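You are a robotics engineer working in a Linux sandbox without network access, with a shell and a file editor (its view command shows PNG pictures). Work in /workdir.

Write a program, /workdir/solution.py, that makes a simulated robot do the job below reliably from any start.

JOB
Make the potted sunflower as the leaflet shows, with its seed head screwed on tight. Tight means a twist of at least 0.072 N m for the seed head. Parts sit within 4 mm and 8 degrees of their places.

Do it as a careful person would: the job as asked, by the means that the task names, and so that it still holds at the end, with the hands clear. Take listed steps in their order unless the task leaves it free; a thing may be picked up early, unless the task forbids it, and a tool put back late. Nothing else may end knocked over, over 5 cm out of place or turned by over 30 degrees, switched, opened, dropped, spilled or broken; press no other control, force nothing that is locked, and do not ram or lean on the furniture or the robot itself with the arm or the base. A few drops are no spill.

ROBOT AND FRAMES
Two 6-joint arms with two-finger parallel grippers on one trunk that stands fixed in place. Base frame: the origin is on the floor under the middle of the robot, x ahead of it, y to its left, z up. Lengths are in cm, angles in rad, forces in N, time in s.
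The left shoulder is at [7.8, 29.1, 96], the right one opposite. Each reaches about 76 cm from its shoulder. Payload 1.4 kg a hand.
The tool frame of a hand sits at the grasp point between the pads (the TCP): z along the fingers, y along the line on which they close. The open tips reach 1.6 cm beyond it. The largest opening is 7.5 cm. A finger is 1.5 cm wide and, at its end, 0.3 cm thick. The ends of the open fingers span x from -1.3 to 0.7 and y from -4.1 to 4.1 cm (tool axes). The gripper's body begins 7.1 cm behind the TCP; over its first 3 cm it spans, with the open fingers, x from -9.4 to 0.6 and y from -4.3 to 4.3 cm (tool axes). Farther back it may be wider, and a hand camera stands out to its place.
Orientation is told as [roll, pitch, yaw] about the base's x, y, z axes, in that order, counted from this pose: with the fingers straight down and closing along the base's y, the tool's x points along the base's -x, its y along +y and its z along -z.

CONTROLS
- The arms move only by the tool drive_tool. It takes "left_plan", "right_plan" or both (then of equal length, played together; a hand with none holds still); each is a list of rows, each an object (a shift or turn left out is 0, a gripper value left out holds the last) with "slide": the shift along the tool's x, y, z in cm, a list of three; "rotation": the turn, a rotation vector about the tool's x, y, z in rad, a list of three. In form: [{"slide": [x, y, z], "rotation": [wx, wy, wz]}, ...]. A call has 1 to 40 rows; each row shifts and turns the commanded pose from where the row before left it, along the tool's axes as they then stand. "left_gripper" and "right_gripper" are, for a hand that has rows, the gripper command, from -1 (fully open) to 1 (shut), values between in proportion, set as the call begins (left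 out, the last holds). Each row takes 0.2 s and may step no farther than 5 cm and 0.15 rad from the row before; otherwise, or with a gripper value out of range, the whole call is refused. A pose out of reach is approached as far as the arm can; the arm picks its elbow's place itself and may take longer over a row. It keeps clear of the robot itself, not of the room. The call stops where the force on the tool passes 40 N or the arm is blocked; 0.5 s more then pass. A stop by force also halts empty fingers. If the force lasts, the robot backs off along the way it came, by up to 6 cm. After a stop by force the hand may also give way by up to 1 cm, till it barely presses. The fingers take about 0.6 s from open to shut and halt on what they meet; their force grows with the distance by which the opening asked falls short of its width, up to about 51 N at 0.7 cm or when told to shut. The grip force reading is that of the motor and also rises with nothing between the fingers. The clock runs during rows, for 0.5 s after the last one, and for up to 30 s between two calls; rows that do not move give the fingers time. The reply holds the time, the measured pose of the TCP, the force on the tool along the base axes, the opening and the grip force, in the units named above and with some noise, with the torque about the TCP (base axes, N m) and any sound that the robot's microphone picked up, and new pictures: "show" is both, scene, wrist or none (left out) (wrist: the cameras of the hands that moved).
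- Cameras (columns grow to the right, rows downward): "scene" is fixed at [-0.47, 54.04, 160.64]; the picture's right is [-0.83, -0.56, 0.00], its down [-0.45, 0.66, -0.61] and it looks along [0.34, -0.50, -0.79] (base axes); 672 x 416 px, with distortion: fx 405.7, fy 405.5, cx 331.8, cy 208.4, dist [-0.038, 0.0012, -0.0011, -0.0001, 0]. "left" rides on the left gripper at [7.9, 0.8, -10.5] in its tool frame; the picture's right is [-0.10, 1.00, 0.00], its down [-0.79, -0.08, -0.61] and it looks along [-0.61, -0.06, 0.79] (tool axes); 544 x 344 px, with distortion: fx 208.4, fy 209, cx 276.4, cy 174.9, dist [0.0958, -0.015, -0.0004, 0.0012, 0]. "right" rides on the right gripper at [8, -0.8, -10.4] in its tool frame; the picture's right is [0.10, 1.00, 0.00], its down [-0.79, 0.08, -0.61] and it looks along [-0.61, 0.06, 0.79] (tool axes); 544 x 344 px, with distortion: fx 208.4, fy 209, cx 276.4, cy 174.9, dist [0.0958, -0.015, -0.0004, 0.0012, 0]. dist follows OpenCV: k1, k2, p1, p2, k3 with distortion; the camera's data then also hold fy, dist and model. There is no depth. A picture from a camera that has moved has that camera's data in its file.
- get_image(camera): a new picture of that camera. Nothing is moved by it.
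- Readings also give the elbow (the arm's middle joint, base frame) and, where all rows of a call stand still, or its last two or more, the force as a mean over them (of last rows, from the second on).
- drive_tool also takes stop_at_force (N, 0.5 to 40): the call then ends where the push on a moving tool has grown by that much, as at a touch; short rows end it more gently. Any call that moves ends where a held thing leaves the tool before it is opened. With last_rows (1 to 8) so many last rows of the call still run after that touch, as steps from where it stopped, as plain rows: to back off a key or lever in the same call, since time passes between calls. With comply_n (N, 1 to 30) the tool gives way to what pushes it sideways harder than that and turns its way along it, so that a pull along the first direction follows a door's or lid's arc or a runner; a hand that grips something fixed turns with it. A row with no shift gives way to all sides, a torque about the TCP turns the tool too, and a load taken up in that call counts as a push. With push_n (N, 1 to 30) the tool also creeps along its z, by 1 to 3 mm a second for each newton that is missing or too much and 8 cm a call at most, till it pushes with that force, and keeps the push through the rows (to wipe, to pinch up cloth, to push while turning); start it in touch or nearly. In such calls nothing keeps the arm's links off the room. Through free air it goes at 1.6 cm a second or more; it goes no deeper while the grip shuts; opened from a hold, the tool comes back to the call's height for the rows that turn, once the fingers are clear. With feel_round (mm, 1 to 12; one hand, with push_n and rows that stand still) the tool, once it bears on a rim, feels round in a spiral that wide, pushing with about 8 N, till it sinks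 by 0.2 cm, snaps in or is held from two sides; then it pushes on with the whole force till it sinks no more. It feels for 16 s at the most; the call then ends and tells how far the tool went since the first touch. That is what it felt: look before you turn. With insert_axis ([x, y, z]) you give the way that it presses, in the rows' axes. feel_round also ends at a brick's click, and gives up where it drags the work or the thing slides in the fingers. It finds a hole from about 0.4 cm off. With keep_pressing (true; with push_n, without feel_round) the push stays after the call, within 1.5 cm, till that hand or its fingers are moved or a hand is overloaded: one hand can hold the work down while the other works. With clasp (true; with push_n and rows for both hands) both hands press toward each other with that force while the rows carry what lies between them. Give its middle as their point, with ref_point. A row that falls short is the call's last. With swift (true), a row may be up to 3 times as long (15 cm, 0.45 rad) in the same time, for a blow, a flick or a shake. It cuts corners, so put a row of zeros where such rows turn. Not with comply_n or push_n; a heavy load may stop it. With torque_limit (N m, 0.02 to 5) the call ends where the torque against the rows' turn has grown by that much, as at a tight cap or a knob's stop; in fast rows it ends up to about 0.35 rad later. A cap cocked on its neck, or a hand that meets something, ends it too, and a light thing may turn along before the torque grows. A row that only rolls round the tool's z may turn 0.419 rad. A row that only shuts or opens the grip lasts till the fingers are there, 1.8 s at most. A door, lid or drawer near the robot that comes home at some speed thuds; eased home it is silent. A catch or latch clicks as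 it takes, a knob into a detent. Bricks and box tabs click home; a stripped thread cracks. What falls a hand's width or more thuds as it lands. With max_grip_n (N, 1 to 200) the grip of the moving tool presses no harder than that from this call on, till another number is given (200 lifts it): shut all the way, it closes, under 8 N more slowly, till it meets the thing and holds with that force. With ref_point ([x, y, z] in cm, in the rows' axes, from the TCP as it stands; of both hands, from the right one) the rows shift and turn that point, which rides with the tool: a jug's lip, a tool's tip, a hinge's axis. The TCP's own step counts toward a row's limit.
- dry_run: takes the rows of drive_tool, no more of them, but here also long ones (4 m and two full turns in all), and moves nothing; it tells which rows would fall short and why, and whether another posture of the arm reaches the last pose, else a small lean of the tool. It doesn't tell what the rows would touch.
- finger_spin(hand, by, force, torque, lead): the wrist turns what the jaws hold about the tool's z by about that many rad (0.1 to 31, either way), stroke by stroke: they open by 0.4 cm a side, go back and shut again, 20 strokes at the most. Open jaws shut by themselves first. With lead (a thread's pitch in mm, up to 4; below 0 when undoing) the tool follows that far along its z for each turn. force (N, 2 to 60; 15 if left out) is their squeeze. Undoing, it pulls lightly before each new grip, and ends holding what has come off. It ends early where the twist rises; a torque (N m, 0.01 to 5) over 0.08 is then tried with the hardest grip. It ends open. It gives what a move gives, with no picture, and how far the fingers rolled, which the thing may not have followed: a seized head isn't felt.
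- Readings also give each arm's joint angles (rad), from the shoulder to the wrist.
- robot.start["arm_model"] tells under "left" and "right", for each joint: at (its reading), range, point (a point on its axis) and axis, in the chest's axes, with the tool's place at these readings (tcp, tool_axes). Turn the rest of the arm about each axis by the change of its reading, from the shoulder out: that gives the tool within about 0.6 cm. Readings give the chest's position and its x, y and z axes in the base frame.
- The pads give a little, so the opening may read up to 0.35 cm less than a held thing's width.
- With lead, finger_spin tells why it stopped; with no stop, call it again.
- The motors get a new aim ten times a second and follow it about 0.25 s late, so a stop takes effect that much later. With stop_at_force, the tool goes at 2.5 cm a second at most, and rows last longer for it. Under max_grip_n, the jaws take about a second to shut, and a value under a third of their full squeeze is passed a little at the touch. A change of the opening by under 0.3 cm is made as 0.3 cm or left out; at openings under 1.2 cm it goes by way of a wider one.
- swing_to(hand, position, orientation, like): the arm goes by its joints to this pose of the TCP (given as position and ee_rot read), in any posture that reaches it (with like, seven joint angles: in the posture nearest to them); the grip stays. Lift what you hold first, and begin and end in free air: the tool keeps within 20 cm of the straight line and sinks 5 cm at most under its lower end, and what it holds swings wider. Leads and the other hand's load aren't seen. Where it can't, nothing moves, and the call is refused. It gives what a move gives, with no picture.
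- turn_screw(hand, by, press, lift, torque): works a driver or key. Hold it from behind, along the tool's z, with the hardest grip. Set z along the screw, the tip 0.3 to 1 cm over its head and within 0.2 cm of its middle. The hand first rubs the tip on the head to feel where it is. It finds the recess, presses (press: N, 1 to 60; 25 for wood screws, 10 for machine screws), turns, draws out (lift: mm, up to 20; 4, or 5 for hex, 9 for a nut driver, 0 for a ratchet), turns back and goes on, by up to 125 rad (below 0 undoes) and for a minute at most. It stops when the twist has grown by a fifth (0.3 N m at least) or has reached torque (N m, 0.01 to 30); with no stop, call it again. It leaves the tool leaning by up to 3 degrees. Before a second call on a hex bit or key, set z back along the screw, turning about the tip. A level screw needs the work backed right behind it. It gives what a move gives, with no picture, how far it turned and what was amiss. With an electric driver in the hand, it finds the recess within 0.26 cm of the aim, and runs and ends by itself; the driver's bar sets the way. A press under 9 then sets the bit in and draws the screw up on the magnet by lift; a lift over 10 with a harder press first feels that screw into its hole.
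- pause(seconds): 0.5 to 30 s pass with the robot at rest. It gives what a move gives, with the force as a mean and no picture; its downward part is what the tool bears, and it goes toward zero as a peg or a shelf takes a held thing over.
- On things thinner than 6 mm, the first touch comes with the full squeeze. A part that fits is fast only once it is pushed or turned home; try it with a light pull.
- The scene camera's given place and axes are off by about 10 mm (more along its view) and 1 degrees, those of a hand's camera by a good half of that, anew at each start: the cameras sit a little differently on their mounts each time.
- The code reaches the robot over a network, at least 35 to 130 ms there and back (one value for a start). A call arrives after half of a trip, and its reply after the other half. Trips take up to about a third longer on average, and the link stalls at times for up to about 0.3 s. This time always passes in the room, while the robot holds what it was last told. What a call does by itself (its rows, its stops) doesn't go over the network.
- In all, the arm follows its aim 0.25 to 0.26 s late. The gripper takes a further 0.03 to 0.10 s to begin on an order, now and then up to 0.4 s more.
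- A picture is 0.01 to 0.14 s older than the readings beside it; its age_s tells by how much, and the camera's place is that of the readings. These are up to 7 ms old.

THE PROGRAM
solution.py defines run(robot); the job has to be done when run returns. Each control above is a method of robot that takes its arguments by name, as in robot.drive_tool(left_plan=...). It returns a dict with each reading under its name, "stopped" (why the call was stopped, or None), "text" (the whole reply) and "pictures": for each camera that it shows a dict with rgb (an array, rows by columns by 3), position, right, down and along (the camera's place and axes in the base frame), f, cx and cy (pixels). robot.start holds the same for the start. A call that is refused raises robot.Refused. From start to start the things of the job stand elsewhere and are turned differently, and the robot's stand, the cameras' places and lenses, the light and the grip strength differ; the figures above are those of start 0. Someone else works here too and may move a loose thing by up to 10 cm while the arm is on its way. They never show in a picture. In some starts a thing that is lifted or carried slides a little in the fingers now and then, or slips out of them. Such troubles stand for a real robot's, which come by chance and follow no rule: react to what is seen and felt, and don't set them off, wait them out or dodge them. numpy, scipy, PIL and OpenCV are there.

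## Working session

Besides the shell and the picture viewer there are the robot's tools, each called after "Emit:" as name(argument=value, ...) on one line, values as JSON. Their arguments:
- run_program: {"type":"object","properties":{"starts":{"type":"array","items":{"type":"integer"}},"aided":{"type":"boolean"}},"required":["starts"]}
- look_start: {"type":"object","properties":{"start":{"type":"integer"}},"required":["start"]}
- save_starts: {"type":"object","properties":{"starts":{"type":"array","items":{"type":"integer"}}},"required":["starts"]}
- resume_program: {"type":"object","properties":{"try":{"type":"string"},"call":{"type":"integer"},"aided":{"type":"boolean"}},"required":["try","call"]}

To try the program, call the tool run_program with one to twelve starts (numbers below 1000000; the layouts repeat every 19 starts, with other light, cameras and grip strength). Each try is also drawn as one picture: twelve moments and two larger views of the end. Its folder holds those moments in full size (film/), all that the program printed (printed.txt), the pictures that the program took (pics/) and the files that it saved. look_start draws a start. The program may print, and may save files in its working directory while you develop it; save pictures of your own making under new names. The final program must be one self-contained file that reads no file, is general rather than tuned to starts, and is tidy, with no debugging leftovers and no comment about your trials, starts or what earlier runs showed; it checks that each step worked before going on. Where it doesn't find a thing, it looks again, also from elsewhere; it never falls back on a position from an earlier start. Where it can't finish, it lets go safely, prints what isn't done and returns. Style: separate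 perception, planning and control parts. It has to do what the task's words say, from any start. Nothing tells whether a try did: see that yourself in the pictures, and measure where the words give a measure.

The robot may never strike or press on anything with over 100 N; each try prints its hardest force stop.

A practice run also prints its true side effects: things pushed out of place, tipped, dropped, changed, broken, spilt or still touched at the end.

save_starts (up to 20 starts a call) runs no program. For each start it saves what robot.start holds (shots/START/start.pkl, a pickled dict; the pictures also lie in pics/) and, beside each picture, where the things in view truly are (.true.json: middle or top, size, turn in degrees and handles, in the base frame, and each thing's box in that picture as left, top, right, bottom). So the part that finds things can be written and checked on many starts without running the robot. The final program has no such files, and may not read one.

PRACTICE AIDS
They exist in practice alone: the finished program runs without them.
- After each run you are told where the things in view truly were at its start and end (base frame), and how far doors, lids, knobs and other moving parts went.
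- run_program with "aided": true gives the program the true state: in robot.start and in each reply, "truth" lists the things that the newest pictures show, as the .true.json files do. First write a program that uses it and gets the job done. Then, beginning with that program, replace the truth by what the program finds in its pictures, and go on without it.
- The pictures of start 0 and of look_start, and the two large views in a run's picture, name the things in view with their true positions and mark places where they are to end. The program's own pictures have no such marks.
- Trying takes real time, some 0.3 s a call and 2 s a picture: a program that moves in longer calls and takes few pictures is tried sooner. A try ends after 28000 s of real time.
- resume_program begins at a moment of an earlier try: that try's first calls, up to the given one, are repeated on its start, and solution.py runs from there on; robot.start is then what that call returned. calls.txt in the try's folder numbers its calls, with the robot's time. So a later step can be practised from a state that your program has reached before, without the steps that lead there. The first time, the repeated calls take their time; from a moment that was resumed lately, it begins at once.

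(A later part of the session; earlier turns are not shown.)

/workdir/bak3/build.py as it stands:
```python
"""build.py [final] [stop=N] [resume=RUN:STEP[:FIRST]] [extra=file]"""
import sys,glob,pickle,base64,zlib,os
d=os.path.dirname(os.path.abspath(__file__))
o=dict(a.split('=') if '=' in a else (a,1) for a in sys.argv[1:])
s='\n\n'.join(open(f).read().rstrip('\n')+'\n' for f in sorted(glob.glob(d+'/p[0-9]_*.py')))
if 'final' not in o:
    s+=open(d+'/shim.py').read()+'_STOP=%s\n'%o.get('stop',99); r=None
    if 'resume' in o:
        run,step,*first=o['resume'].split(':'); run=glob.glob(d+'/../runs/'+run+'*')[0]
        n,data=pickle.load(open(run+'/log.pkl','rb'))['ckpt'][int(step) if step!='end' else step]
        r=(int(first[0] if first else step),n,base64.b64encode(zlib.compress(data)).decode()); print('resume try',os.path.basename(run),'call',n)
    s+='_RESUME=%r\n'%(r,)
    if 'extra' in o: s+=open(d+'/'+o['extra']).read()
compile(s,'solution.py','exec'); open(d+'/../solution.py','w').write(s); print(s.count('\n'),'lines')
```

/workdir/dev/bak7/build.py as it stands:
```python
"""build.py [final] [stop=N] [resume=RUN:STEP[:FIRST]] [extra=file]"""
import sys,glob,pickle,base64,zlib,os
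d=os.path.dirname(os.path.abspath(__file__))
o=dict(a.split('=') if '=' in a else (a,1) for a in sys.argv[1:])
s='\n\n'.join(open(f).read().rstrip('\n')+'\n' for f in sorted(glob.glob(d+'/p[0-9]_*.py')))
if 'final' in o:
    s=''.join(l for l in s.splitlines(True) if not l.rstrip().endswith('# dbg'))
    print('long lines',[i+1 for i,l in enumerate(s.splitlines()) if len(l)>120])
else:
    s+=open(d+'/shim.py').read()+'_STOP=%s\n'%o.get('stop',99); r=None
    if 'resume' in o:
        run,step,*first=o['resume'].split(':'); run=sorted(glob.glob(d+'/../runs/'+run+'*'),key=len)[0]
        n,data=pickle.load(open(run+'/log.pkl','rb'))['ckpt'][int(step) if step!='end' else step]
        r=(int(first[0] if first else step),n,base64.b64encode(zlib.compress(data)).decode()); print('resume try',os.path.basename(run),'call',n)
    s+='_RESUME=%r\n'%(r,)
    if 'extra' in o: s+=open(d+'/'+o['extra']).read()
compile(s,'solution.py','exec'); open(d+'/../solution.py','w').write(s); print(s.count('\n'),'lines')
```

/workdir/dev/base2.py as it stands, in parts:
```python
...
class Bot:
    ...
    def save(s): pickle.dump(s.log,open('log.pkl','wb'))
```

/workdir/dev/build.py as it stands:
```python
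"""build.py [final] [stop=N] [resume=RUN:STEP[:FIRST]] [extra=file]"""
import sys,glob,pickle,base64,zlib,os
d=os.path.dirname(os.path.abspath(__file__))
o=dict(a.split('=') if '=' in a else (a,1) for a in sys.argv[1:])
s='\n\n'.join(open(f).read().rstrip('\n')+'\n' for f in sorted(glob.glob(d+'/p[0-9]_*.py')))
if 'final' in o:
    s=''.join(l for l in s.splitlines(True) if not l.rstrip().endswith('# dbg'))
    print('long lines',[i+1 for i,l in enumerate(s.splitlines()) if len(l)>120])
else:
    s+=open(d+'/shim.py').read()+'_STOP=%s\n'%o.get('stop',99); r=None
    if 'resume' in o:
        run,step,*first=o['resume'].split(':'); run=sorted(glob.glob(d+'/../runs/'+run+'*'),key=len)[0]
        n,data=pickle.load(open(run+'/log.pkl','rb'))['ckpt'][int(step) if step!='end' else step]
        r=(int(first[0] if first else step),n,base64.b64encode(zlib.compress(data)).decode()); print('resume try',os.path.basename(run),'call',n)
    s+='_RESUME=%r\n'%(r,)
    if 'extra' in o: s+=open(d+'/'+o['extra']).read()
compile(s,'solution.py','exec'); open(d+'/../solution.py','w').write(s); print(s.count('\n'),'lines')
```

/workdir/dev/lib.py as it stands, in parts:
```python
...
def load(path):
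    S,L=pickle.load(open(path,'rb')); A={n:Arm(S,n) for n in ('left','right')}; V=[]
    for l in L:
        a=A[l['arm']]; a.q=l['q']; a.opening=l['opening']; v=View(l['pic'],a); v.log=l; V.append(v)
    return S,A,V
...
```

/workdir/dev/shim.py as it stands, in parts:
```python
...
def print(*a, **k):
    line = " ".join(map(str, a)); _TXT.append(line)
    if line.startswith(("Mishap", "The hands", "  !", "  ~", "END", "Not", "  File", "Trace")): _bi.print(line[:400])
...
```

Emit:
run_program(starts=[200,201,202,203,204,205,206,207,208,209,210,211], aided=false)

```text
start 200: the program ran to its end; ended at 802 s after 499 calls; force stops 0; side effects: none; picture: runs/043_start200/film.png
truly, at the start (base frame, cm): plaster-filled flower pot middle [53.6, -1.7, 79.4], turned 105.0 degrees; sunflower stem middle [54.0, -38.9, 85.6], turned -74.0 degrees; leaf pair middle [51.2, -31.5, 76.9], turned -130.0 degrees; calyx middle [47.8, 12.0, 76.4], turned -90.0 degrees; large petal ring middle [39.6, 35.3, 76.4], turned 116.0 degrees; small petal ring middle [54.2, -17.6, 76.4], turned -79.0 degrees; seed head middle [40.2, 13.8, 76.7], turned -22.0 degrees; stem board middle [47.2, -31.5, 76.7], turned -74.0 degrees; petal board middle [43.3, 20.5, 75.7], turned -90.0 degrees; spare glue stick middle [57.5, 47.0, 75.3], turned -86.0 degrees; glue gun plug middle [30.8, -60.0, 60.0], turned -90.0 degrees
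truly, at the end (base frame, cm): plaster-filled flower pot middle [40.3, -2.5, 79.4], turned 103.0 degrees; sunflower stem middle [40.3, -2.5, 90.4], turned 10.0 degrees; leaf pair middle [40.3, -2.5, 90.2], turned -98.0 degrees; calyx middle [40.3, -2.5, 95.7], turned -79.0 degrees; large petal ring middle [40.3, -2.5, 97.1], turned 85.0 degrees; small petal ring middle [40.3, -2.5, 98.6], turned 27.0 degrees; seed head middle [40.3, -2.5, 100.2], turned -67.0 degrees; petal board middle [43.3, 20.5, 75.7], turned -90.0 degrees; stem board middle [47.2, -31.5, 76.7], turned -74.0 degrees; spare glue stick middle [57.5, 47.0, 75.3], turned -86.0 degrees; green floral tape roll middle [61.0, 34.5, 75.6], turned -90.0 degrees
The sunflower is built and its seed head is tight.

start 201: the program ran to its end; ended at 829 s after 525 calls; force stops 0; side effects: none; picture: runs/043_start201/film.png
truly, at the start (base frame, cm): plaster-filled flower pot middle [45.6, -9.8, 79.4], turned -93.0 degrees; sunflower stem middle [35.0, -47.5, 85.6], turned -93.0 degrees; leaf pair middle [23.5, -44.5, 76.9], turned -178.0 degrees; calyx middle [37.1, 2.5, 76.4], turned 42.0 degrees; large petal ring middle [27.2, 22.6, 76.6], turned -75.0 degrees; small petal ring middle [31.2, -34.2, 76.6], turned 73.0 degrees; seed head middle [40.6, 19.8, 76.7], turned 57.0 degrees; petal board middle [33.2, 14.2, 75.7], turned -87.0 degrees; stem board middle [31.0, -38.2, 76.7], turned -93.0 degrees; sunflower leaflet middle [63.9, -9.8, 87.0], turned -84.0 degrees; green floral tape roll middle [51.0, 29.5, 75.6], turned -90.0 degrees
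truly, at the end (base frame, cm): plaster-filled flower pot middle [34.1, -7.7, 79.4], turned -105.0 degrees; sunflower stem middle [34.1, -7.7, 90.4], turned -17.0 degrees; leaf pair middle [34.0, -7.7, 90.2], turned -51.0 degrees; calyx middle [34.0, -7.8, 95.7], turned 65.0 degrees; large petal ring middle [34.0, -7.7, 97.1], turned -61.0 degrees; small petal ring middle [34.1, -7.7, 98.6], turned 147.0 degrees; seed head middle [34.1, -7.7, 100.2], turned -19.0 degrees; stem board middle [31.0, -38.2, 76.7], turned -93.0 degrees; petal board middle [33.2, 14.2, 75.7], turned -87.0 degrees; spare glue stick middle [47.5, 42.0, 75.3], turned -86.0 degrees; green floral tape roll middle [51.0, 29.5, 75.6], turned -90.0 degrees; pliers middle [54.8, 39.8, 75.8], turned -80.0 degrees
truly, parts that move: glue gun trigger turns from 0 (shut) to 22 (open) degrees: -0 at the start, -0 to -0 on the way, -0 at the end
The sunflower is built and its seed head is tight.

start 202: the program ran to its end; ended at 854 s after 504 calls; force stops 0; side effects: none; picture: runs/043_start202/film.png
truly, at the start (base frame, cm): plaster-filled flower pot middle [49.2, 3.8, 79.4], turned 4.0 degrees; sunflower stem middle [46.1, -33.2, 85.6], turned -84.0 degrees; leaf pair middle [27.5, -27.6, 76.1], turned -101.0 degrees; calyx middle [29.0, 29.9, 76.4], turned 92.0 degrees; large petal ring middle [41.8, 38.9, 76.6], turned 83.0 degrees; small petal ring middle [45.3, -23.8, 76.6], turned -69.0 degrees; seed head middle [27.5, 20.0, 76.7], turned -47.0 degrees; petal board middle [37.5, 25.9, 75.7], turned -91.0 degrees; stem board middle [40.8, -24.7, 76.7], turned -84.0 degrees; glue gun plug middle [25.8, -55.0, 60.0], turned -90.0 degrees; green floral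 tape roll middle [56.0, 39.5, 75.6], turned -90.0 degrees
truly, at the end (base frame, cm): plaster-filled flower pot middle [40.8, 1.0, 79.4], turned -2.0 degrees; sunflower stem middle [40.8, 1.0, 90.4], turned -95.0 degrees; leaf pair middle [40.8, 1.0, 90.2], turned -149.0 degrees; calyx middle [40.8, 1.0, 95.7], turned -169.0 degrees; large petal ring middle [40.8, 1.0, 97.1], turned 86.0 degrees; small petal ring middle [40.8, 1.1, 98.6], turned -177.0 degrees; seed head middle [40.8, 1.0, 100.2], turned -123.0 degrees; petal board middle [37.5, 25.9, 75.7], turned -91.0 degrees; stem board middle [40.8, -24.7, 76.7], turned -84.0 degrees; green floral tape roll middle [56.0, 39.5, 75.6], turned -90.0 degrees; spare glue stick middle [52.5, 52.0, 75.3], turned -86.0 degrees
truly, parts that move: desk lamp switch slides from 0 (shut) to 2 (open) mm: -0 at the start, -0 to -0 on the way, -0 at the end
The sunflower is built and its seed head is tight.

start 203: the program ran to its end; ended at 802 s after 496 calls; force stops 0; side effects: none; picture: runs/043_start203/film.png
truly, at the start (base frame, cm): plaster-filled flower pot middle [54.0, 11.6, 79.4], turned 51.0 degrees; sunflower stem middle [51.4, -20.6, 85.6], turned -90.0 degrees; leaf pair middle [40.4, -24.7, 76.9], turned -171.0 degrees; calyx middle [33.8, 25.6, 76.1], turned 148.0 degrees; large petal ring middle [36.7, 50.3, 76.6], turned 121.0 degrees; small petal ring middle [52.2, -10.7, 76.6], turned -35.0 degrees; seed head middle [35.5, 37.6, 76.7], turned -160.0 degrees; petal board middle [42.3, 38.9, 75.7], turned -81.0 degrees; stem board middle [46.9, -11.7, 76.7], turned -90.0 degrees; glue gun plug middle [30.8, -45.0, 60.0], turned -90.0 degrees; green floral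 tape roll middle [61.0, 49.5, 75.6], turned -90.0 degrees
truly, at the end (base frame, cm): plaster-filled flower pot middle [39.1, 8.6, 79.4], turned 51.0 degrees; sunflower stem middle [39.1, 8.6, 90.4], turned -43.0 degrees; leaf pair middle [39.1, 8.6, 90.2], turned -140.0 degrees; large petal ring middle [39.1, 8.5, 97.1], turned 51.0 degrees; small petal ring middle [39.2, 8.6, 98.6], turned 3.0 degrees; seed head middle [39.1, 8.6, 100.2], turned 118.0 degrees; petal board middle [42.4, 39.0, 75.7], turned -81.0 degrees; stem board middle [46.9, -11.7, 76.7], turned -90.0 degrees; glue gun plug middle [30.8, -45.0, 60.0], turned -90.0 degrees
Mishap: the plant, or what is held, is not where it should be.
The sunflower is built and its seed head is tight.

start 204: the program ran to its end; ended at 865 s after 511 calls; force stops 0; side effects: none; picture: runs/043_start204/film.png
truly, at the start (base frame, cm): plaster-filled flower pot middle [53.8, 1.4, 79.4], turned 87.0 degrees; sunflower stem middle [51.8, -33.0, 85.6], turned -114.0 degrees; leaf pair middle [46.7, -16.1, 76.9], turned 61.0 degrees; calyx middle [54.8, 16.8, 76.4], turned 55.0 degrees; large petal ring middle [43.0, 38.5, 76.6], turned -118.0 degrees; small petal ring middle [57.2, -22.1, 76.6], turned -39.0 degrees; seed head middle [39.8, 19.8, 76.7], turned -142.0 degrees; petal board middle [48.8, 28.5, 75.7], turned -96.0 degrees; stem board middle [51.4, -23.0, 76.7], turned -114.0 degrees; glue gun plug middle [35.8, -55.0, 60.0], turned -90.0 degrees
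truly, at the end (base frame, cm): plaster-filled flower pot middle [45.2, 0.4, 79.4], turned 86.0 degrees; sunflower stem middle [45.2, 0.4, 90.4], turned -96.0 degrees; leaf pair middle [45.2, 0.4, 90.2], turned 70.0 degrees; calyx middle [45.2, 0.4, 95.7], turned -167.0 degrees; large petal ring middle [45.2, 0.4, 97.1], turned -10.0 degrees; small petal ring middle [45.2, 0.4, 98.6], turned -35.0 degrees; seed head middle [45.2, 0.4, 100.2], turned 166.0 degrees; petal board middle [48.8, 28.5, 75.7], turned -96.0 degrees; stem board middle [51.4, -23.0, 76.7], turned -114.0 degrees
Mishap: the small petal ring is not where it was.
The sunflower is built and its seed head is tight.

start 205: the program ran to its end; ended at 785 s after 466 calls; force stops 0; side effects: none; picture: runs/043_start205/film.png
truly, at the start (base frame, cm): plaster-filled flower pot middle [51.1, -3.2, 79.4], turned -54.0 degrees; sunflower stem middle [40.3, -41.4, 85.6], turned -95.0 degrees; leaf pair middle [29.1, -42.5, 76.9], turned 164.0 degrees; calyx middle [45.3, 11.9, 76.4], turned -112.0 degrees; large petal ring middle [35.4, 34.4, 76.5], turned 147.0 degrees; small petal ring middle [45.0, -29.0, 76.6], turned 100.0 degrees; seed head middle [34.5, 8.2, 76.7], turned -46.0 degrees; petal board middle [37.3, 20.2, 75.7], turned -89.0 degrees; stem board middle [36.7, -32.1, 76.7], turned -95.0 degrees
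truly, at the end (base frame, cm): plaster-filled flower pot middle [35.3, -6.1, 79.4], turned -55.0 degrees; sunflower stem middle [35.3, -6.1, 90.4], turned -58.0 degrees; leaf pair middle [35.2, -6.1, 90.2], turned -103.0 degrees; calyx middle [35.2, -6.1, 95.7], turned -117.0 degrees; large petal ring middle [35.3, -6.1, 97.1], turned 67.0 degrees; small petal ring middle [35.2, -6.1, 98.6], turned 146.0 degrees; seed head middle [35.2, -6.1, 100.2], turned -107.0 degrees; stem board middle [36.7, -32.1, 76.7], turned -95.0 degrees; petal board middle [37.3, 20.2, 75.7], turned -89.0 degrees; green floral tape roll middle [56.0, 34.5, 75.6], turned -90.0 degrees; spare glue stick middle [52.5, 47.0, 75.3], turned -86.0 degrees; pliers middle [59.8, 44.8, 75.8], turned -80.0 degrees
The sunflower is built and its seed head is tight.

start 206: the program ran to its end; ended at 735 s after 449 calls; force stops 0; side effects: none; picture: runs/043_start206/film.png
truly, at the start (base frame, cm): plaster-filled flower pot middle [44.3, -3.9, 79.4], turned -163.0 degrees; sunflower stem middle [46.7, -36.8, 85.6], turned -84.0 degrees; leaf pair middle [38.9, -37.6, 76.9], turned 111.0 degrees; calyx middle [34.0, 11.6, 76.4], turned -174.0 degrees; large petal ring middle [34.7, 33.5, 76.6], turned -91.0 degrees; small petal ring middle [37.7, -21.4, 76.6], turned -177.0 degrees; seed head middle [27.5, 23.3, 76.7], turned 103.0 degrees; petal board middle [36.7, 19.7, 75.7], turned -85.0 degrees; stem board middle [41.3, -28.3, 76.7], turned -84.0 degrees; green floral tape roll middle [56.0, 34.5, 75.6], turned -90.0 degrees; glue gun plug middle [25.8, -60.0, 60.0], turned -90.0 degrees
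truly, at the end (base frame, cm): plaster-filled flower pot middle [36.3, -4.8, 79.4], turned -165.0 degrees; sunflower stem middle [36.3, -4.8, 90.4], turned -79.0 degrees; leaf pair middle [36.3, -4.8, 90.2], turned 157.0 degrees; calyx middle [36.3, -4.9, 95.7], turned 155.0 degrees; large petal ring middle [36.3, -4.9, 97.1], turned -164.0 degrees; small petal ring middle [36.3, -4.9, 98.6], turned -160.0 degrees; seed head middle [36.3, -4.9, 100.2], turned 95.0 degrees; stem board middle [41.3, -28.3, 76.7], turned -84.0 degrees; petal board middle [36.7, 19.7, 75.7], turned -85.0 degrees; green floral tape roll middle [56.0, 34.5, 75.6], turned -90.0 degrees; spare glue stick middle [52.5, 47.0, 75.3], turned -86.0 degrees; pliers middle [59.8, 44.8, 75.8], turned -80.0 degrees
The sunflower is built and its seed head is tight.

start 207: the program ran to its end; ended at 775 s after 485 calls; force stops 0; side effects: none; picture: runs/043_start207/film.png
truly, at the start (base frame, cm): plaster-filled flower pot middle [61.9, 6.1, 79.4], turned 28.0 degrees; sunflower stem middle [52.6, -31.6, 85.6], turned -86.0 degrees; leaf pair middle [39.9, -31.3, 76.9], turned -102.0 degrees; calyx middle [37.8, 32.7, 76.2], turned 50.0 degrees; large petal ring middle [51.6, 38.2, 76.7], turned -164.0 degrees; small petal ring middle [53.3, -20.3, 76.6], turned 89.0 degrees; seed head middle [55.1, 22.7, 76.7], turned -17.0 degrees; petal board middle [47.7, 29.6, 75.7], turned -93.0 degrees; stem board middle [47.5, -22.9, 76.7], turned -86.0 degrees; glue gun plug middle [35.8, -50.0, 60.0], turned -90.0 degrees
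truly, at the end (base frame, cm): plaster-filled flower pot middle [42.3, 0.3, 79.4], turned 29.0 degrees; sunflower stem middle [42.3, 0.3, 90.4], turned -65.0 degrees; leaf pair middle [42.3, 0.3, 90.2], turned -70.0 degrees; calyx middle [42.3, 0.3, 95.7], turned -61.0 degrees; large petal ring middle [42.3, 0.3, 97.1], turned 82.0 degrees; small petal ring middle [42.4, 0.3, 98.6], turned 153.0 degrees; seed head middle [42.3, 0.3, 100.2], turned -81.0 degrees; petal board middle [47.7, 29.6, 75.7], turned -93.0 degrees; stem board middle [47.5, -22.9, 76.7], turned -86.0 degrees
truly, parts that move: desk lamp switch slides from 0 (shut) to 2 (open) mm: -0 at the start, -0 to -0 on the way, -0 at the end
The sunflower is built and its seed head is tight.

start 208: the program ran to its end; ended at 882 s after 538 calls; force stops 0; side effects: none; picture: runs/043_start208/film.png
truly, at the start (base frame, cm): plaster-filled flower pot middle [49.2, 1.8, 79.4], turned 170.0 degrees; sunflower stem middle [43.7, -33.1, 85.6], turned -82.0 degrees; leaf pair middle [32.4, -36.6, 76.9], turned -48.0 degrees; calyx middle [31.3, 10.5, 76.0], turned 29.0 degrees; large petal ring middle [35.1, 40.0, 76.4], turned 107.0 degrees; small petal ring middle [47.5, -15.3, 76.3], turned -68.0 degrees; seed head middle [31.6, 22.6, 76.7], turned 24.0 degrees; petal board middle [37.3, 25.4, 75.7], turned -91.0 degrees; stem board middle [38.0, -24.9, 76.7], turned -82.0 degrees; glue gun plug middle [25.8, -55.0, 60.0], turned -90.0 degrees; green floral tape roll middle [56.0, 39.5, 75.6], turned -90.0 degrees; tan rubber band middle [65.1, -50.1, 75.1]
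truly, at the end (base frame, cm): plaster-filled flower pot middle [40.8, -0.1, 79.4], turned 170.0 degrees; sunflower stem middle [40.8, -0.1, 90.4], turned -13.0 degrees; leaf pair middle [40.7, -0.1, 90.2], turned 42.0 degrees; calyx middle [40.7, -0.1, 95.7], turned 156.0 degrees; large petal ring middle [40.7, -0.1, 97.1], turned 174.0 degrees; small petal ring middle [40.8, -0.1, 98.6], turned -149.0 degrees; seed head middle [40.8, -0.1, 100.2], turned -33.0 degrees; petal board middle [37.3, 25.5, 75.7], turned -91.0 degrees; stem board middle [38.0, -24.9, 76.7], turned -82.0 degrees; green floral tape roll middle [56.0, 39.5, 75.6], turned -90.0 degrees; spare glue stick middle [52.5, 52.0, 75.3], turned -86.0 degrees
The sunflower is built and its seed head is tight.

start 209: the program ran to its end; ended at 791 s after 468 calls; force stops 0; side effects: none; picture: runs/043_start209/film.png
truly, at the start (base frame, cm): plaster-filled flower pot middle [53.8, 5.6, 79.4], turned 78.0 degrees; sunflower stem middle [49.2, -27.7, 85.6], turned -81.0 degrees; leaf pair middle [41.5, -31.4, 76.9], turned -75.0 degrees; calyx middle [46.3, 27.9, 76.4], turned -73.0 degrees; large petal ring middle [33.9, 37.6, 76.6], turned 8.0 degrees; small petal ring middle [42.6, -14.9, 76.6], turned 26.0 degrees; seed head middle [33.6, 19.8, 76.7], turned 76.0 degrees; petal board middle [40.9, 30.8, 75.7], turned -92.0 degrees; stem board middle [43.3, -19.5, 76.7], turned -81.0 degrees; glue gun plug middle [30.8, -50.0, 60.0], turned -90.0 degrees
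truly, at the end (base frame, cm): plaster-filled flower pot middle [39.8, 1.8, 79.4], turned 71.0 degrees; sunflower stem middle [39.8, 1.8, 90.4], turned -22.0 degrees; leaf pair middle [39.8, 1.9, 90.2], turned -42.0 degrees; calyx middle [39.8, 1.9, 95.7], turned -38.0 degrees; large petal ring middle [39.8, 1.9, 97.1], turned 8.0 degrees; small petal ring middle [39.8, 1.9, 98.6], turned -153.0 degrees; seed head middle [39.8, 1.8, 100.2], turned 26.0 degrees; petal board middle [40.9, 30.8, 75.7], turned -92.0 degrees; stem board middle [43.3, -19.5, 76.7], turned -81.0 degrees
Mishap: the small petal ring is not where it was.
The sunflower is built and its seed head is tight.

start 210: the program ran to its end; ended at 767 s after 468 calls; force stops 0; side effects: none; picture: runs/043_start210/film.png
truly, at the start (base frame, cm): plaster-filled flower pot middle [55.5, 7.5, 79.4], turned 14.0 degrees; sunflower stem middle [54.0, -25.0, 85.6], turned -87.0 degrees; leaf pair middle [39.2, -27.3, 76.7], turned -59.0 degrees; calyx middle [37.2, 34.0, 76.2], turned 30.0 degrees; large petal ring middle [50.3, 32.1, 76.7], turned 103.0 degrees; small petal ring middle [53.9, -18.3, 76.6], turned 0.0 degrees; seed head middle [37.2, 18.7, 76.6], turned -43.0 degrees; petal board middle [47.3, 30.4, 75.7], turned -90.0 degrees; glue gun plug middle [35.8, -50.0, 60.0], turned -90.0 degrees; stem board middle [49.1, -16.3, 76.7], turned -87.0 degrees
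truly, at the end (base frame, cm): plaster-filled flower pot middle [42.6, 4.5, 79.4], turned 14.0 degrees; sunflower stem middle [42.6, 4.6, 90.4], turned -78.0 degrees; leaf pair middle [42.6, 4.6, 90.2], turned 37.0 degrees; calyx middle [42.5, 4.5, 95.7], turned 4.0 degrees; large petal ring middle [42.6, 4.6, 97.1], turned 112.0 degrees; small petal ring middle [42.5, 4.6, 98.6], turned 165.0 degrees; seed head middle [42.6, 4.6, 100.2], turned -69.0 degrees; petal board middle [47.3, 30.4, 75.7], turned -90.0 degrees; stem board middle [49.1, -16.3, 76.7], turned -87.0 degrees
The sunflower is built and its seed head is tight.

start 211: the program ran to its end; ended at 852 s after 580 calls; force stops 0; side effects: none; picture: runs/043_start211/film.png
truly, at the start (base frame, cm): plaster-filled flower pot middle [42.7, -10.3, 79.4], turned -105.0 degrees; sunflower stem middle [37.7, -43.9, 85.6], turned -102.0 degrees; leaf pair middle [27.6, -27.8, 76.9], turned 61.0 degrees; calyx middle [37.1, 10.6, 76.4], turned -87.0 degrees; large petal ring middle [34.5, 30.5, 76.6], turned -123.0 degrees; small petal ring middle [42.2, -36.3, 76.6], turned 1.0 degrees; seed head middle [27.9, 3.7, 76.4], turned -139.0 degrees; petal board middle [32.2, 18.9, 75.7], turned -87.0 degrees; stem board middle [35.1, -34.2, 76.7], turned -102.0 degrees; sunflower leaflet middle [63.3, -9.9, 87.0], turned -86.0 degrees; green floral tape roll middle [51.0, 29.5, 75.6], turned -90.0 degrees
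truly, at the end (base frame, cm): plaster-filled flower pot middle [35.5, -6.7, 79.4], turned -94.0 degrees; sunflower stem middle [35.5, -6.7, 90.4], turned -96.0 degrees; leaf pair middle [35.5, -6.7, 90.2], turned 28.0 degrees; calyx middle [35.5, -6.7, 95.7], turned -58.0 degrees; large petal ring middle [35.5, -6.7, 97.1], turned 179.0 degrees; small petal ring middle [35.5, -6.7, 98.6], turned 90.0 degrees; seed head middle [35.5, -6.7, 100.2], turned -139.0 degrees; stem board middle [35.1, -34.2, 76.7], turned -102.0 degrees; petal board middle [32.2, 18.9, 75.7], turned -87.0 degrees; spare glue stick middle [47.5, 42.0, 75.3], turned -86.0 degrees; green floral tape roll middle [51.0, 29.5, 75.6], turned -90.0 degrees; pliers middle [54.8, 39.8, 75.8], turned -80.0 degrees
The sunflower is built and its seed head is tight.
```

View /workdir/runs/043_start203/film.png

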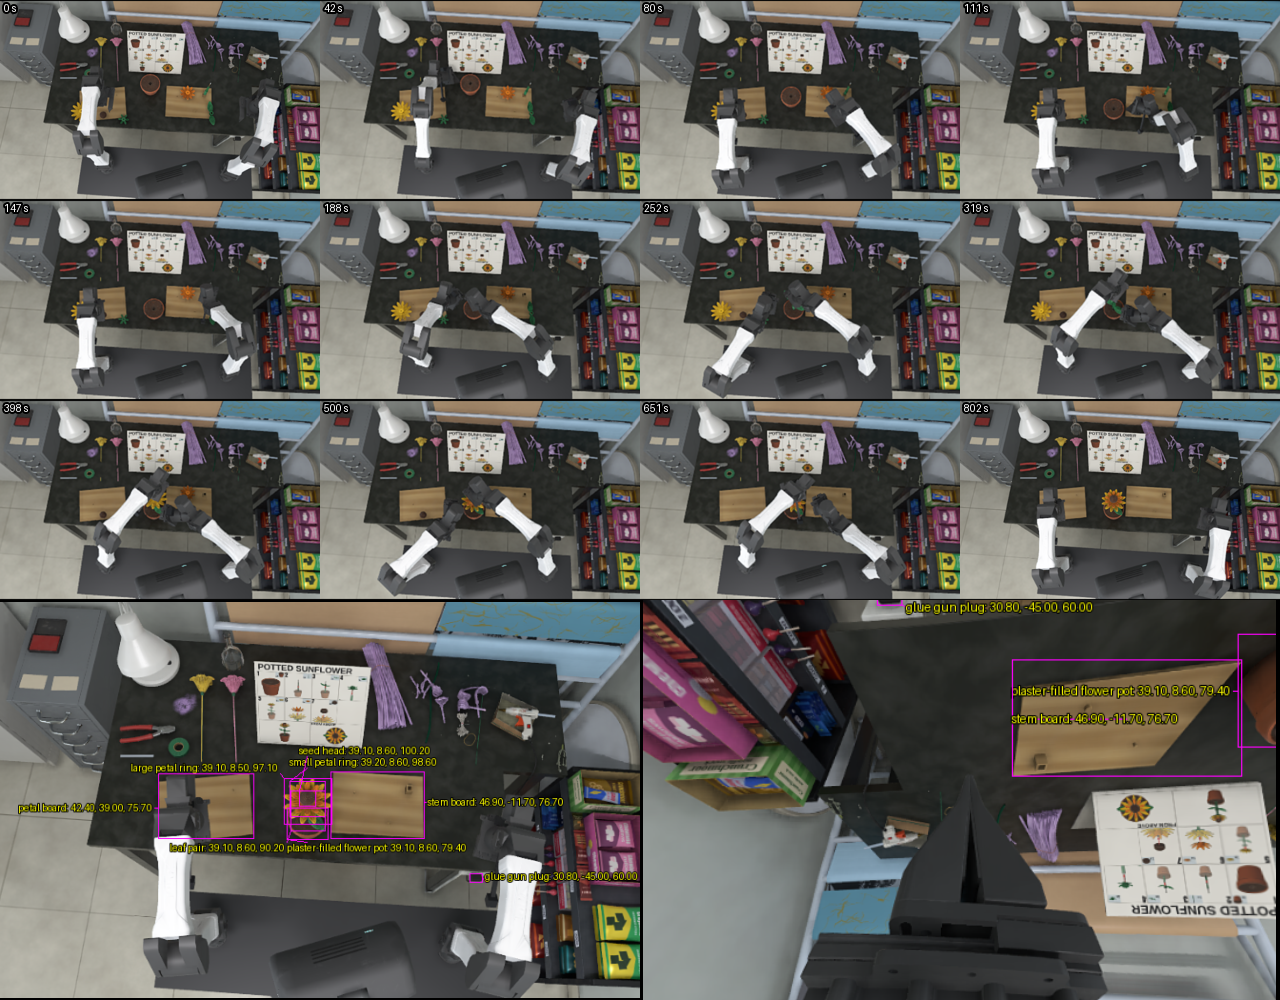

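```bash
cd /workdir/runs; ls 043_start203 043_start203/film; ls 043_start203/pics | wc -l; head -30 043_start203/calls.txt | cut -c1-200; grep -il "thud\|left the tool\|crack" 043_*/calls.txt; ls ../v ../*.png 2>/dev/null | head -50
```

```text
043_start203:
calls.txt
film
film.png
pics
printed.txt
solution.py

043_start203/film:
00_0s.png
01_42s.png
02_80s.png
03_111s.png
04_147s.png
05_188s.png
06_252s.png
07_319s.png
08_398s.png
09_500s.png
10_651s.png
11_802s.png
354
1 4.7 s drive_tool
2 4.8 s get_image
3 4.9 s get_image
4 8.1 s drive_tool
5 8.1 s get_image
6 8.2 s get_image
7 10.1 s drive_tool
8 11.4 s drive_tool
9 11.5 s get_image
10 11.6 s get_image
11 15.8 s drive_tool
12 15.9 s get_image
13 16.0 s get_image
14 19.2 s drive_tool
15 19.2 s get_image
16 19.3 s get_image
17 22.9 s drive_tool
18 23.0 s get_image
19 23.1 s get_image
20 26.9 s drive_tool
21 27.0 s get_image
22 27.1 s get_image
23 41.9 s drive_tool
24 49.9 s drive_tool
25 50.0 s get_image
26 50.1 s get_image
27 57.6 s drive_tool
28 63.2 s drive_tool
29 65.6 s drive_tool
30 65.7 s get_image
../v:
a.png
a1.png
a10.png
b.png
leaf0.png
s_calyx.png
s_large.png
s_leaf.png
s_pot.png
s_seed.png
s_small.png
s_stem.png
scenes0.png
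scenes12.png
scenes18.png
scenes6.png
```

```bash
cd /workdir/runs; sed -n 23,62p 043_start203/calls.txt | awk '{printf "%s:%s:%s ", $1,$2,substr($4,1,3)}'; echo; ls 043_start203/pics | grep png | head -40 | tr '\n' ' '; cat 043_start203/pics/$(ls 043_start203/pics | grep json | sed -n 20p) | head -c 900
```

```text
23:41.9:dri 24:49.9:dri 25:50.0:get 26:50.1:get 27:57.6:dri 28:63.2:dri 29:65.6:dri 30:65.7:get 31:68.1:dri 32:68.2:get 33:71.6:dri 34:71.6:get 35:75.1:dri 36:75.1:get 37:80.3:dri 38:84.1:dri 39:89.3:dri 40:96.3:dri 41:96.4:get 42:96.7:get 43:99.8:dri 44:103.7:dri 45:106.3:dri 46:111.1:dri 47:117.3:dri 48:121.7:dri 49:121.8:get 50:126.2:dri 51:132.6:dri 52:132.7:get 53:139.1:dri 54:142.7:dri 55:146.9:dri 56:146.9:get 57:149.2:dri 58:149.3:get 59:150.7:dri 60:150.8:get 61:153.2:dri 62:153.3:get 
000_left.png 000_right.png 000_scene.png 002_left.png 003_right.png 006_left.png 007_right.png 010_left.png 011_right.png 014_left.png 015_right.png 017_left.png 018_right.png 021_left.png 022_right.png 024_left.png 025_right.png 030_left.png 031_right.png 037_left.png 039_right.png 042_left.png 044_right.png 052_left.png 053_right.png 063_left.png 067_right.png 073_right.png 075_right.png 077_right.png 079_right.png 087_left.png 088_right.png 090_left.png 091_right.png 094_left.png 095_right.png 103_left.png 104_right.png 110_left.png {"position": [23.21, 30.69, 110.13], "right": [0.1116, 0.9936, -0.0186], "down": [0.8101, -0.0801, 0.5808], "along": [0.5756, -0.0799, -0.8139], "f": 208.4, "cx": 276.4, "cy": 174.9, "fy": 209.0, "dist": [0.0958, -0.015, -0.0004, 0.0012, 0], "model": "radial", "age_s": 0.042}
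```

```bash
cd /workdir/runs; python3 - <<'E'
from PIL import Image, ImageDraw
import glob
rows=[]
for s in (204,209):
    fs=sorted(glob.glob(f'043_start{s}/film/*.png'))
    print([f.split('/')[-1] for f in fs], Image.open(fs[0]).size)
    rows.append([fs[0],fs[7],fs[8],fs[9]])
W,H=672,416
im=Image.new('RGB',(4*400,2*260))
for r,row in enumerate(rows):
    for c,f in enumerate(row):
        a=Image.open(f).convert('RGB'); w,h=a.size
        a=a.crop((int(w*.2),int(h*.15),int(w*.8),int(h*.78))).resize((400,260),Image.LANCZOS)
        ImageDraw.Draw(a).text((3,3),f[4:],fill='yellow')
        im.paste(a,(c*400,r*260))
im.save('/workdir/v/a.png')
E
```

```text
['00_0s.png', '01_44s.png', '02_85s.png', '03_111s.png', '04_144s.png', '05_211s.png', '06_266s.png', '07_368s.png', '08_466s.png', '09_579s.png', '10_802s.png', '11_865s.png'] (640, 400)
['00_0s.png', '01_43s.png', '02_84s.png', '03_109s.png', '04_144s.png', '05_202s.png', '06_252s.png', '07_350s.png', '08_438s.png', '09_543s.png', '10_749s.png', '11_791s.png'] (640, 400)
```

View /workdir/v/a.png

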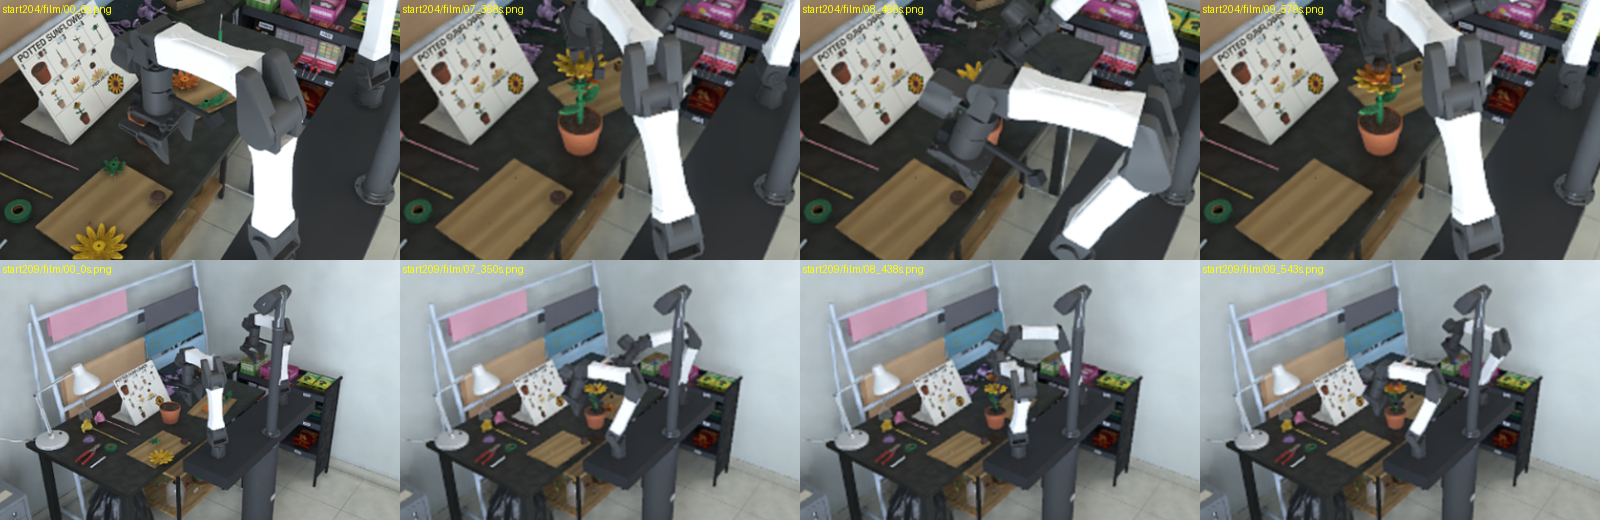

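```bash
cd /workdir/runs; cat > /tmp/pg.py <<'E'
import sys,glob,json,os
from PIL import Image, ImageDraw
def views(run):
    calls=[l.split() for l in open(run+'/calls.txt')]
    gets=[(int(c[0]),float(c[1])) for c in calls if c[3]=='get_image']
    fs=[f for f in sorted(glob.glob(run+'/pics/*.png'),key=lambda f:int(os.path.basename(f).split('_')[0])) if not os.path.basename(f).startswith('000')]
    assert len(fs)==len(gets),(len(fs),len(gets))
    return [(n,t,f,json.load(open(f[:-4]+'.json'))) for (n,t),f in zip(gets,fs)]
def grid(items,cols=4,out='/workdir/v/a.png',w=400):
    h=int(w*344/544); im=Image.new('RGB',(cols*w,-(-len(items)//cols)*h))
    for k,(label,f) in enumerate(items):
        a=Image.open(f).convert('RGB').resize((w,h),Image.LANCZOS); ImageDraw.Draw(a).text((3,3),label,fill='yellow'); im.paste(a,(k%cols*w,k//cols*h))
    im.save(out)
if __name__=='__main__':
    run=glob.glob('/workdir/runs/'+sys.argv[1])[0]
    for n,t,f,j in views(run):
        if float(sys.argv[2])<=t<=float(sys.argv[3]): print(n,t,os.path.basename(f),j['position'])
E
python3 /tmp/pg.py 043_start204 385 470; echo; python3 /tmp/pg.py 043_start209 350 440
```

```text
240 386.9 274_left.png [34.29, 9.82, 106.88]
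241 387.0 275_right.png [30.44, -15.39, 101.66]
247 408.0 282_right.png [44.78, -24.82, 86.75]
251 417.7 287_left.png [22.3, 30.11, 110.22]
253 420.3 289_right.png [22.62, -30.85, 110.02]
255 423.8 291_left.png [20.48, 19.4, 109.21]
257 427.5 293_right.png [21.2, -19.78, 109.02]
262 447.2 299_left.png [34.03, 11.26, 102.71]
263 447.3 300_right.png [40.41, -17.02, 103.05]
268 465.9 306_right.png [37.83, -24.87, 85.52]
270 468.1 308_right.png [38.24, -24.9, 82.51]

223 363.1 257_right.png [31.9, -21.27, 87.35]
227 371.8 262_left.png [22.71, 30.84, 110.23]
229 375.3 264_left.png [21.16, 20.19, 109.27]
231 379.4 266_right.png [22.3, -20.99, 110.55]
236 397.9 272_left.png [27.86, 10.3, 103.65]
237 397.9 273_right.png [37.53, -17.01, 103.74]
242 415.0 279_right.png [32.98, -25.04, 87.38]
244 417.6 281_right.png [33.12, -24.67, 83.63]
246 418.9 283_right.png [33.25, -24.64, 83.58]
248 420.8 285_right.png [32.9, -24.72, 82.93]
250 422.9 287_right.png [32.91, -24.76, 82.82]
254 438.0 292_left.png [26.92, 17.21, 103.06]
255 438.1 293_right.png [32.87, -9.86, 109.74]
```

```bash
cd /workdir/runs; python3 - <<'E'
import sys; sys.path.insert(0,'/tmp')
from pg import *
items=[]
for s,ns in ((204,(13,247,253,268)),(209,(13,223,231,242)),(203,(13,26,32,36))):
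    V={n:(t,f) for n,t,f,j in views(f'/workdir/runs/043_start{s}')}
    items+=[(f'{s} call {n} {V[n][0]} s',V[n][1]) for n in ns]
grid(items)
E
```

```text
(no output)
```

View /workdir/v/a.png

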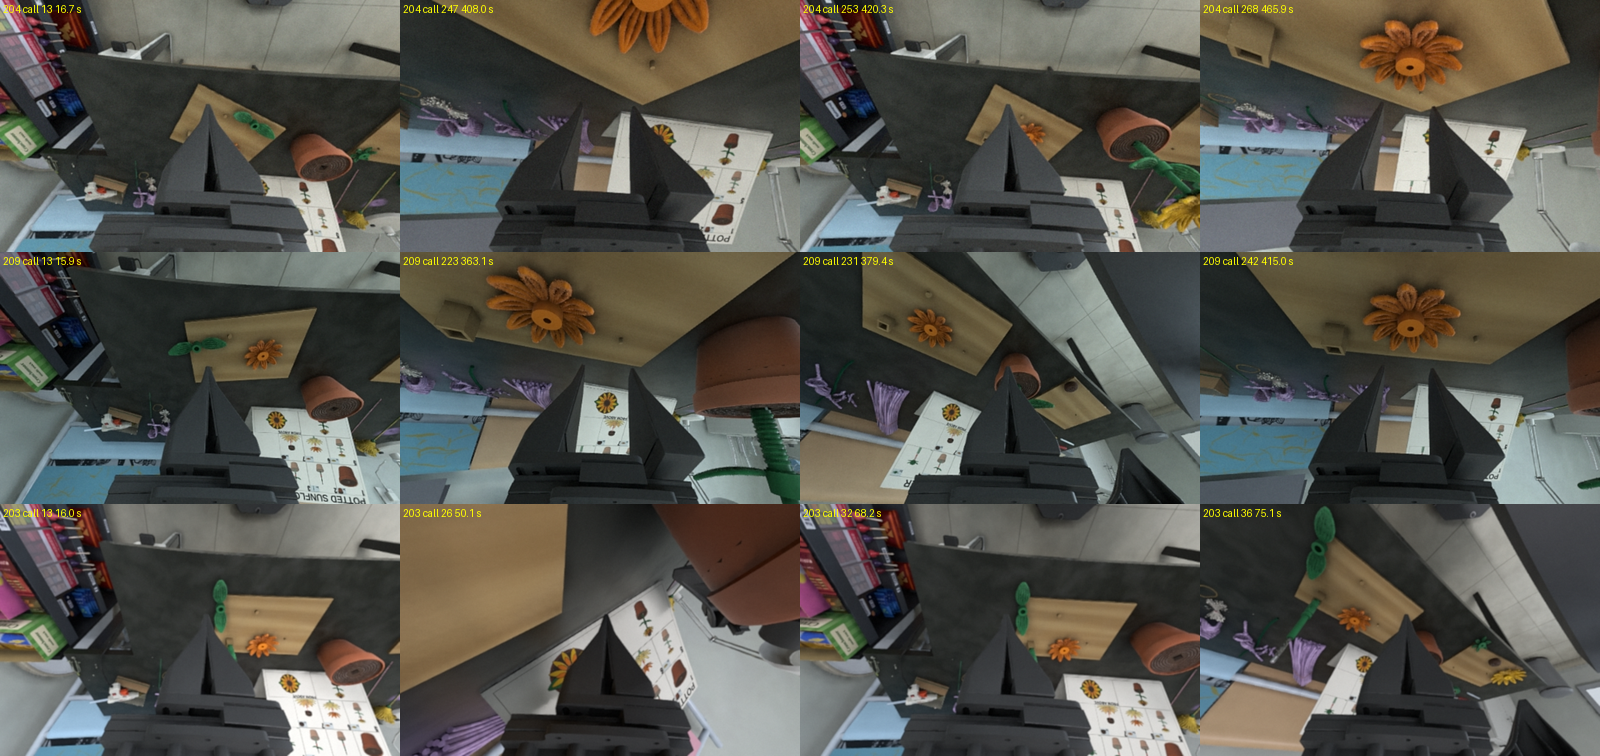

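```bash
cd /workdir/dev; cp ../solution.py final_043.py; mkdir -p bak8; cp p*.py shim.py bak8/; cat x_drop.py; grep -H "slipped" ../runs/*/out.txt | cut -c1-120; grep -n "Mishap\|^step\|^take" ../runs/042_start113/out.txt
```

```text
_rng=[None]; _dropped=set()
_travel=Body.travel; _present=Job.present; _NOW=[None]
def _present2(self,arm,kind):
    if _rng[0] is None: _rng[0]=np.random.default_rng(int(1e4*abs(self.body.robot.start['right_position'][1]+self.body.robot.start['left_position'][0]))+_SEED)
    if kind not in _dropped:
        _dropped.add(kind)
        if _rng[0].random()<_PD.get(kind,0.5): _NOW[0]=(arm,kind,_rng[0].uniform(0.05,0.95))
    return _present(self,arm,kind)
Job.present=_present2
def _travel2(self,routes,speed=3.0):
    if _NOW[0] and _NOW[0][0] in routes:
        arm,kind,f=_NOW[0]; _NOW[0]=None
        c=np.array([arm.q,*routes[arm]]); s=np.r_[0,np.cumsum(length(np.diff(c,axis=0))+1e-9)]
        mid=np.array([np.interp(f*s[-1],s,j) for j in c.T]); k=int(np.searchsorted(s,f*s[-1]))
        _travel(self,{arm:[*c[1:k],mid]})
        print('  ! TEST DROP',kind.name,self.robot.n,round(f,2),_JOB[0].scene.carried(arm)[:3,3])
        w=arm.held_width; self.set_opening({arm:min(arm.opening+2,7.5)}); self.set_opening({arm:0.0},25); arm.held_width=w
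        return _travel(self,{arm:list(c[k:])})
    return _travel(self,routes,speed)
Body.travel=_travel2
_SEED=0; _PD={STEM:1.0}
../runs/024_start3/out.txt:Trying again: a part slipped out of the left hand.
../runs/024_start5/out.txt:Trying again: a part slipped out of the right hand.
../runs/025_start1/out.txt:Trying again: a part slipped out of the right hand.
../runs/033_start57/out.txt:Mishap: a part slipped out of the right hand.
../runs/033_start57/out.txt:Mishap: a part slipped out of the left hand.
../runs/033_start57/out.txt:Mishap: a part slipped out of the left hand.
../runs/033_start60/out.txt:Mishap: a part slipped out of the right hand.
../runs/033_start63/out.txt:Mishap: a part slipped out of the right hand.
../runs/039_start60/out.txt:Mishap: a part slipped out of the right hand.
../runs/039_start63/out.txt:Mishap: a part slipped out of the right hand.
../runs/039_start65/out.txt:Mishap: a part slipped out of the right hand.
../runs/039_start68/out.txt:Mishap: a part slipped out of the right hand.
../runs/039_start70/out.txt:Mishap: a part slipped out of the right hand.
../runs/040_start102/out.txt:Mishap: a part slipped out of the left hand.
../runs/042_start113/out.txt:Mishap: a part slipped out of the right hand.
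../runs/042_start113/out.txt:Mishap: a part slipped out of the right hand.
22:step 0 done: call 22 clock [27.8] cpu 10
25:take stem right 5.2 0.8
37:step 1 done: call 82 clock [158.2] cpu 5
38:take leaf pair right 5.4 0.5
45:Mishap: a part slipped out of the right hand.
48:take leaf pair right 5.5 0.5
56:Mishap: a part slipped out of the right hand.
59:take leaf pair right 5.6 0.5
72:step 2 done: call 194 clock [367.0] cpu 9
73:take calyx right 5.8 0.5
86:step 3 done: call 248 clock [451.0] cpu 4
87:take large petal ring left 5.6 0.6
101:step 4 done: call 300 clock [528.6] cpu 5
102:take small petal ring right 6.3 0.5
115:step 5 done: call 348 clock [601.5] cpu 5
116:take seed head left 5.3 0.5
131:Mishap: the fingers could not be brought round the seed head.
135:take seed head left 4.8 0.6
146:step 6 done: call 448 clock [763.4] cpu 9
158:step 7 done: call 589 clock [1006.9] cpu 13
165:step 8 done: call 589 clock [1006.9] cpu 0
```

```bash
cd /workdir/dev; python3 - <<'E'
import pickle,numpy as np
for tag in ('042_start113','040_start102'):
    L=pickle.load(open(f'../runs/{tag}/log.pkl','rb'))
    C=L['calls']
    for i,c in enumerate(C):
        if 'left the tool' in c['reply'].get('text','') or c['reply'].get('stopped'):
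            print(tag,c['n'],c['reply'].get('stopped'))
            for d in C[i-3:i+3]:
                r=d['reply']
                if d['name']=='drive_tool': print('  ',d['n'],d['rows'],r['clock'],[(np.round(r[a+'_position'],1).tolist(),r[a+'_grip_width'],r[a+'_grip_force']) for a in ('left','right')])
            print([l for l in c['reply']['text'].split('\n') if not l.startswith(('left_','right_','chest','clock'))])
E
grep -n -B8 "slipped" ../runs/040_start102/out.txt | cut -c1-120
```

```text
042_start113 93 stopped in row 8 (right hand): the held thing left the tool; the commanded pose is now the measured one
   90 4 170.2 [([26.9, 33.2, 102.3], 0.0, 42.9), ([31.8, -36.7, 78.3], 2.11, 21.0)]
   92 12 173.4 [([26.9, 33.2, 102.3], 0.0, 43.2), ([32.0, -36.7, 83.5], 2.11, 21.5)]
   93 28 176.3 [([26.9, 33.3, 102.3], 0.0, 43.8), ([35.0, -34.1, 90.5], 0.0, 44.9)]
   94 2 177.3 [([26.9, 33.3, 102.3], 0.0, 43.2), ([35.0, -34.2, 90.5], 0.0, 45.0)]
   95 4 178.9 [([26.9, 33.3, 102.3], 0.0, 43.4), ([35.0, -34.2, 90.5], 1.81, 0.0)]
["right joints allow a turn about the tool's z of: [1.571, -2.793]", 'heard: thud', 'stopped in row 8 (right hand): the held thing left the tool; the commanded pose is now the measured one']
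042_start113 129 stopped in row 7 (right hand): the held thing left the tool; the commanded pose is now the measured one
   126 4 241.5 [([26.6, 33.1, 102.2], 0.0, 43.1), ([32.9, -36.6, 78.5], 2.07, 22.5)]
   128 12 244.7 [([26.6, 33.1, 102.2], 0.0, 43.7), ([33.1, -36.7, 83.6], 2.03, 20.3)]
   129 29 247.2 [([26.6, 33.1, 102.2], 0.0, 43.2), ([36.4, -33.5, 86.1], 0.0, 18.6)]
   130 2 248.2 [([26.6, 33.1, 102.2], 0.0, 43.5), ([36.4, -33.6, 86.2], 0.0, 18.4)]
   131 4 249.8 [([26.6, 33.1, 102.2], 0.0, 43.2), ([36.4, -33.6, 86.2], 1.81, 0.0)]
["right joints allow a turn about the tool's z of: [1.745, -2.618]", 'stopped in row 7 (right hand): the held thing left the tool; the commanded pose is now the measured one']
040_start102 225 stopped in row 9 (left hand): the held thing left the tool; the commanded pose is now the measured one
   222 4 350.1 [([47.7, 38.3, 77.9], 2.46, 22.3), ([26.8, -33.1, 102.2], 0.0, 41.8)]
   224 12 353.3 [([47.9, 38.3, 82.6], 2.46, 22.6), ([26.8, -33.1, 102.3], 0.0, 41.7)]
   225 30 356.6 [([49.2, 32.0, 90.4], 0.0, 42.0), ([26.9, -33.1, 102.3], 0.0, 41.8)]
   226 2 357.6 [([49.2, 32.0, 90.4], 0.0, 42.5), ([26.9, -33.1, 102.3], 0.0, 41.6)]
   227 4 359.2 [([49.2, 32.0, 90.4], 1.79, 0.0), ([26.9, -33.1, 102.3], 0.0, 42.0)]
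["left joints allow a turn about the tool's z of: [2.094, -2.094]", 'heard: thud', 'stopped in row 9 (left hand): the held thing left the tool; the commanded pose is now the measured one']
88-take large petal ring left 6.1 0.6
89-line 215 [1.45 0.48] 4.35 [0.01 0.   0.  ]
90-line 217 [-0.08  0.1 ] 1.54 [0.   0.01 0.  ]
91-line 219 [-0.07  0.08] 0.8 [ 0.01 -0.01  0.  ]
92-  pick 3 [-0.11 -0.14  0.13] [-1.2  0.3  1.1]
93-  corner [ 0.07 -0.01  0.99] 2.46
94-  ! 225 stopped in row 9 (left hand): the held thing left the tool; the commanded pose is now the measured one []
95-  ~ 225 heard: thud
96:Mishap: a part slipped out of the left hand.
```

```bash
cd /workdir/dev; sed 's/uniform(0.05,0.95)/uniform(0.04,0.22)/; s/_SEED=0; _PD={STEM:1.0}/_SEED=1; _PD={STEM:1.0}/' x_drop.py > x_drop2.py; python3 build.py stop=2 extra=x_drop2.py
```

```text
2234 lines
```

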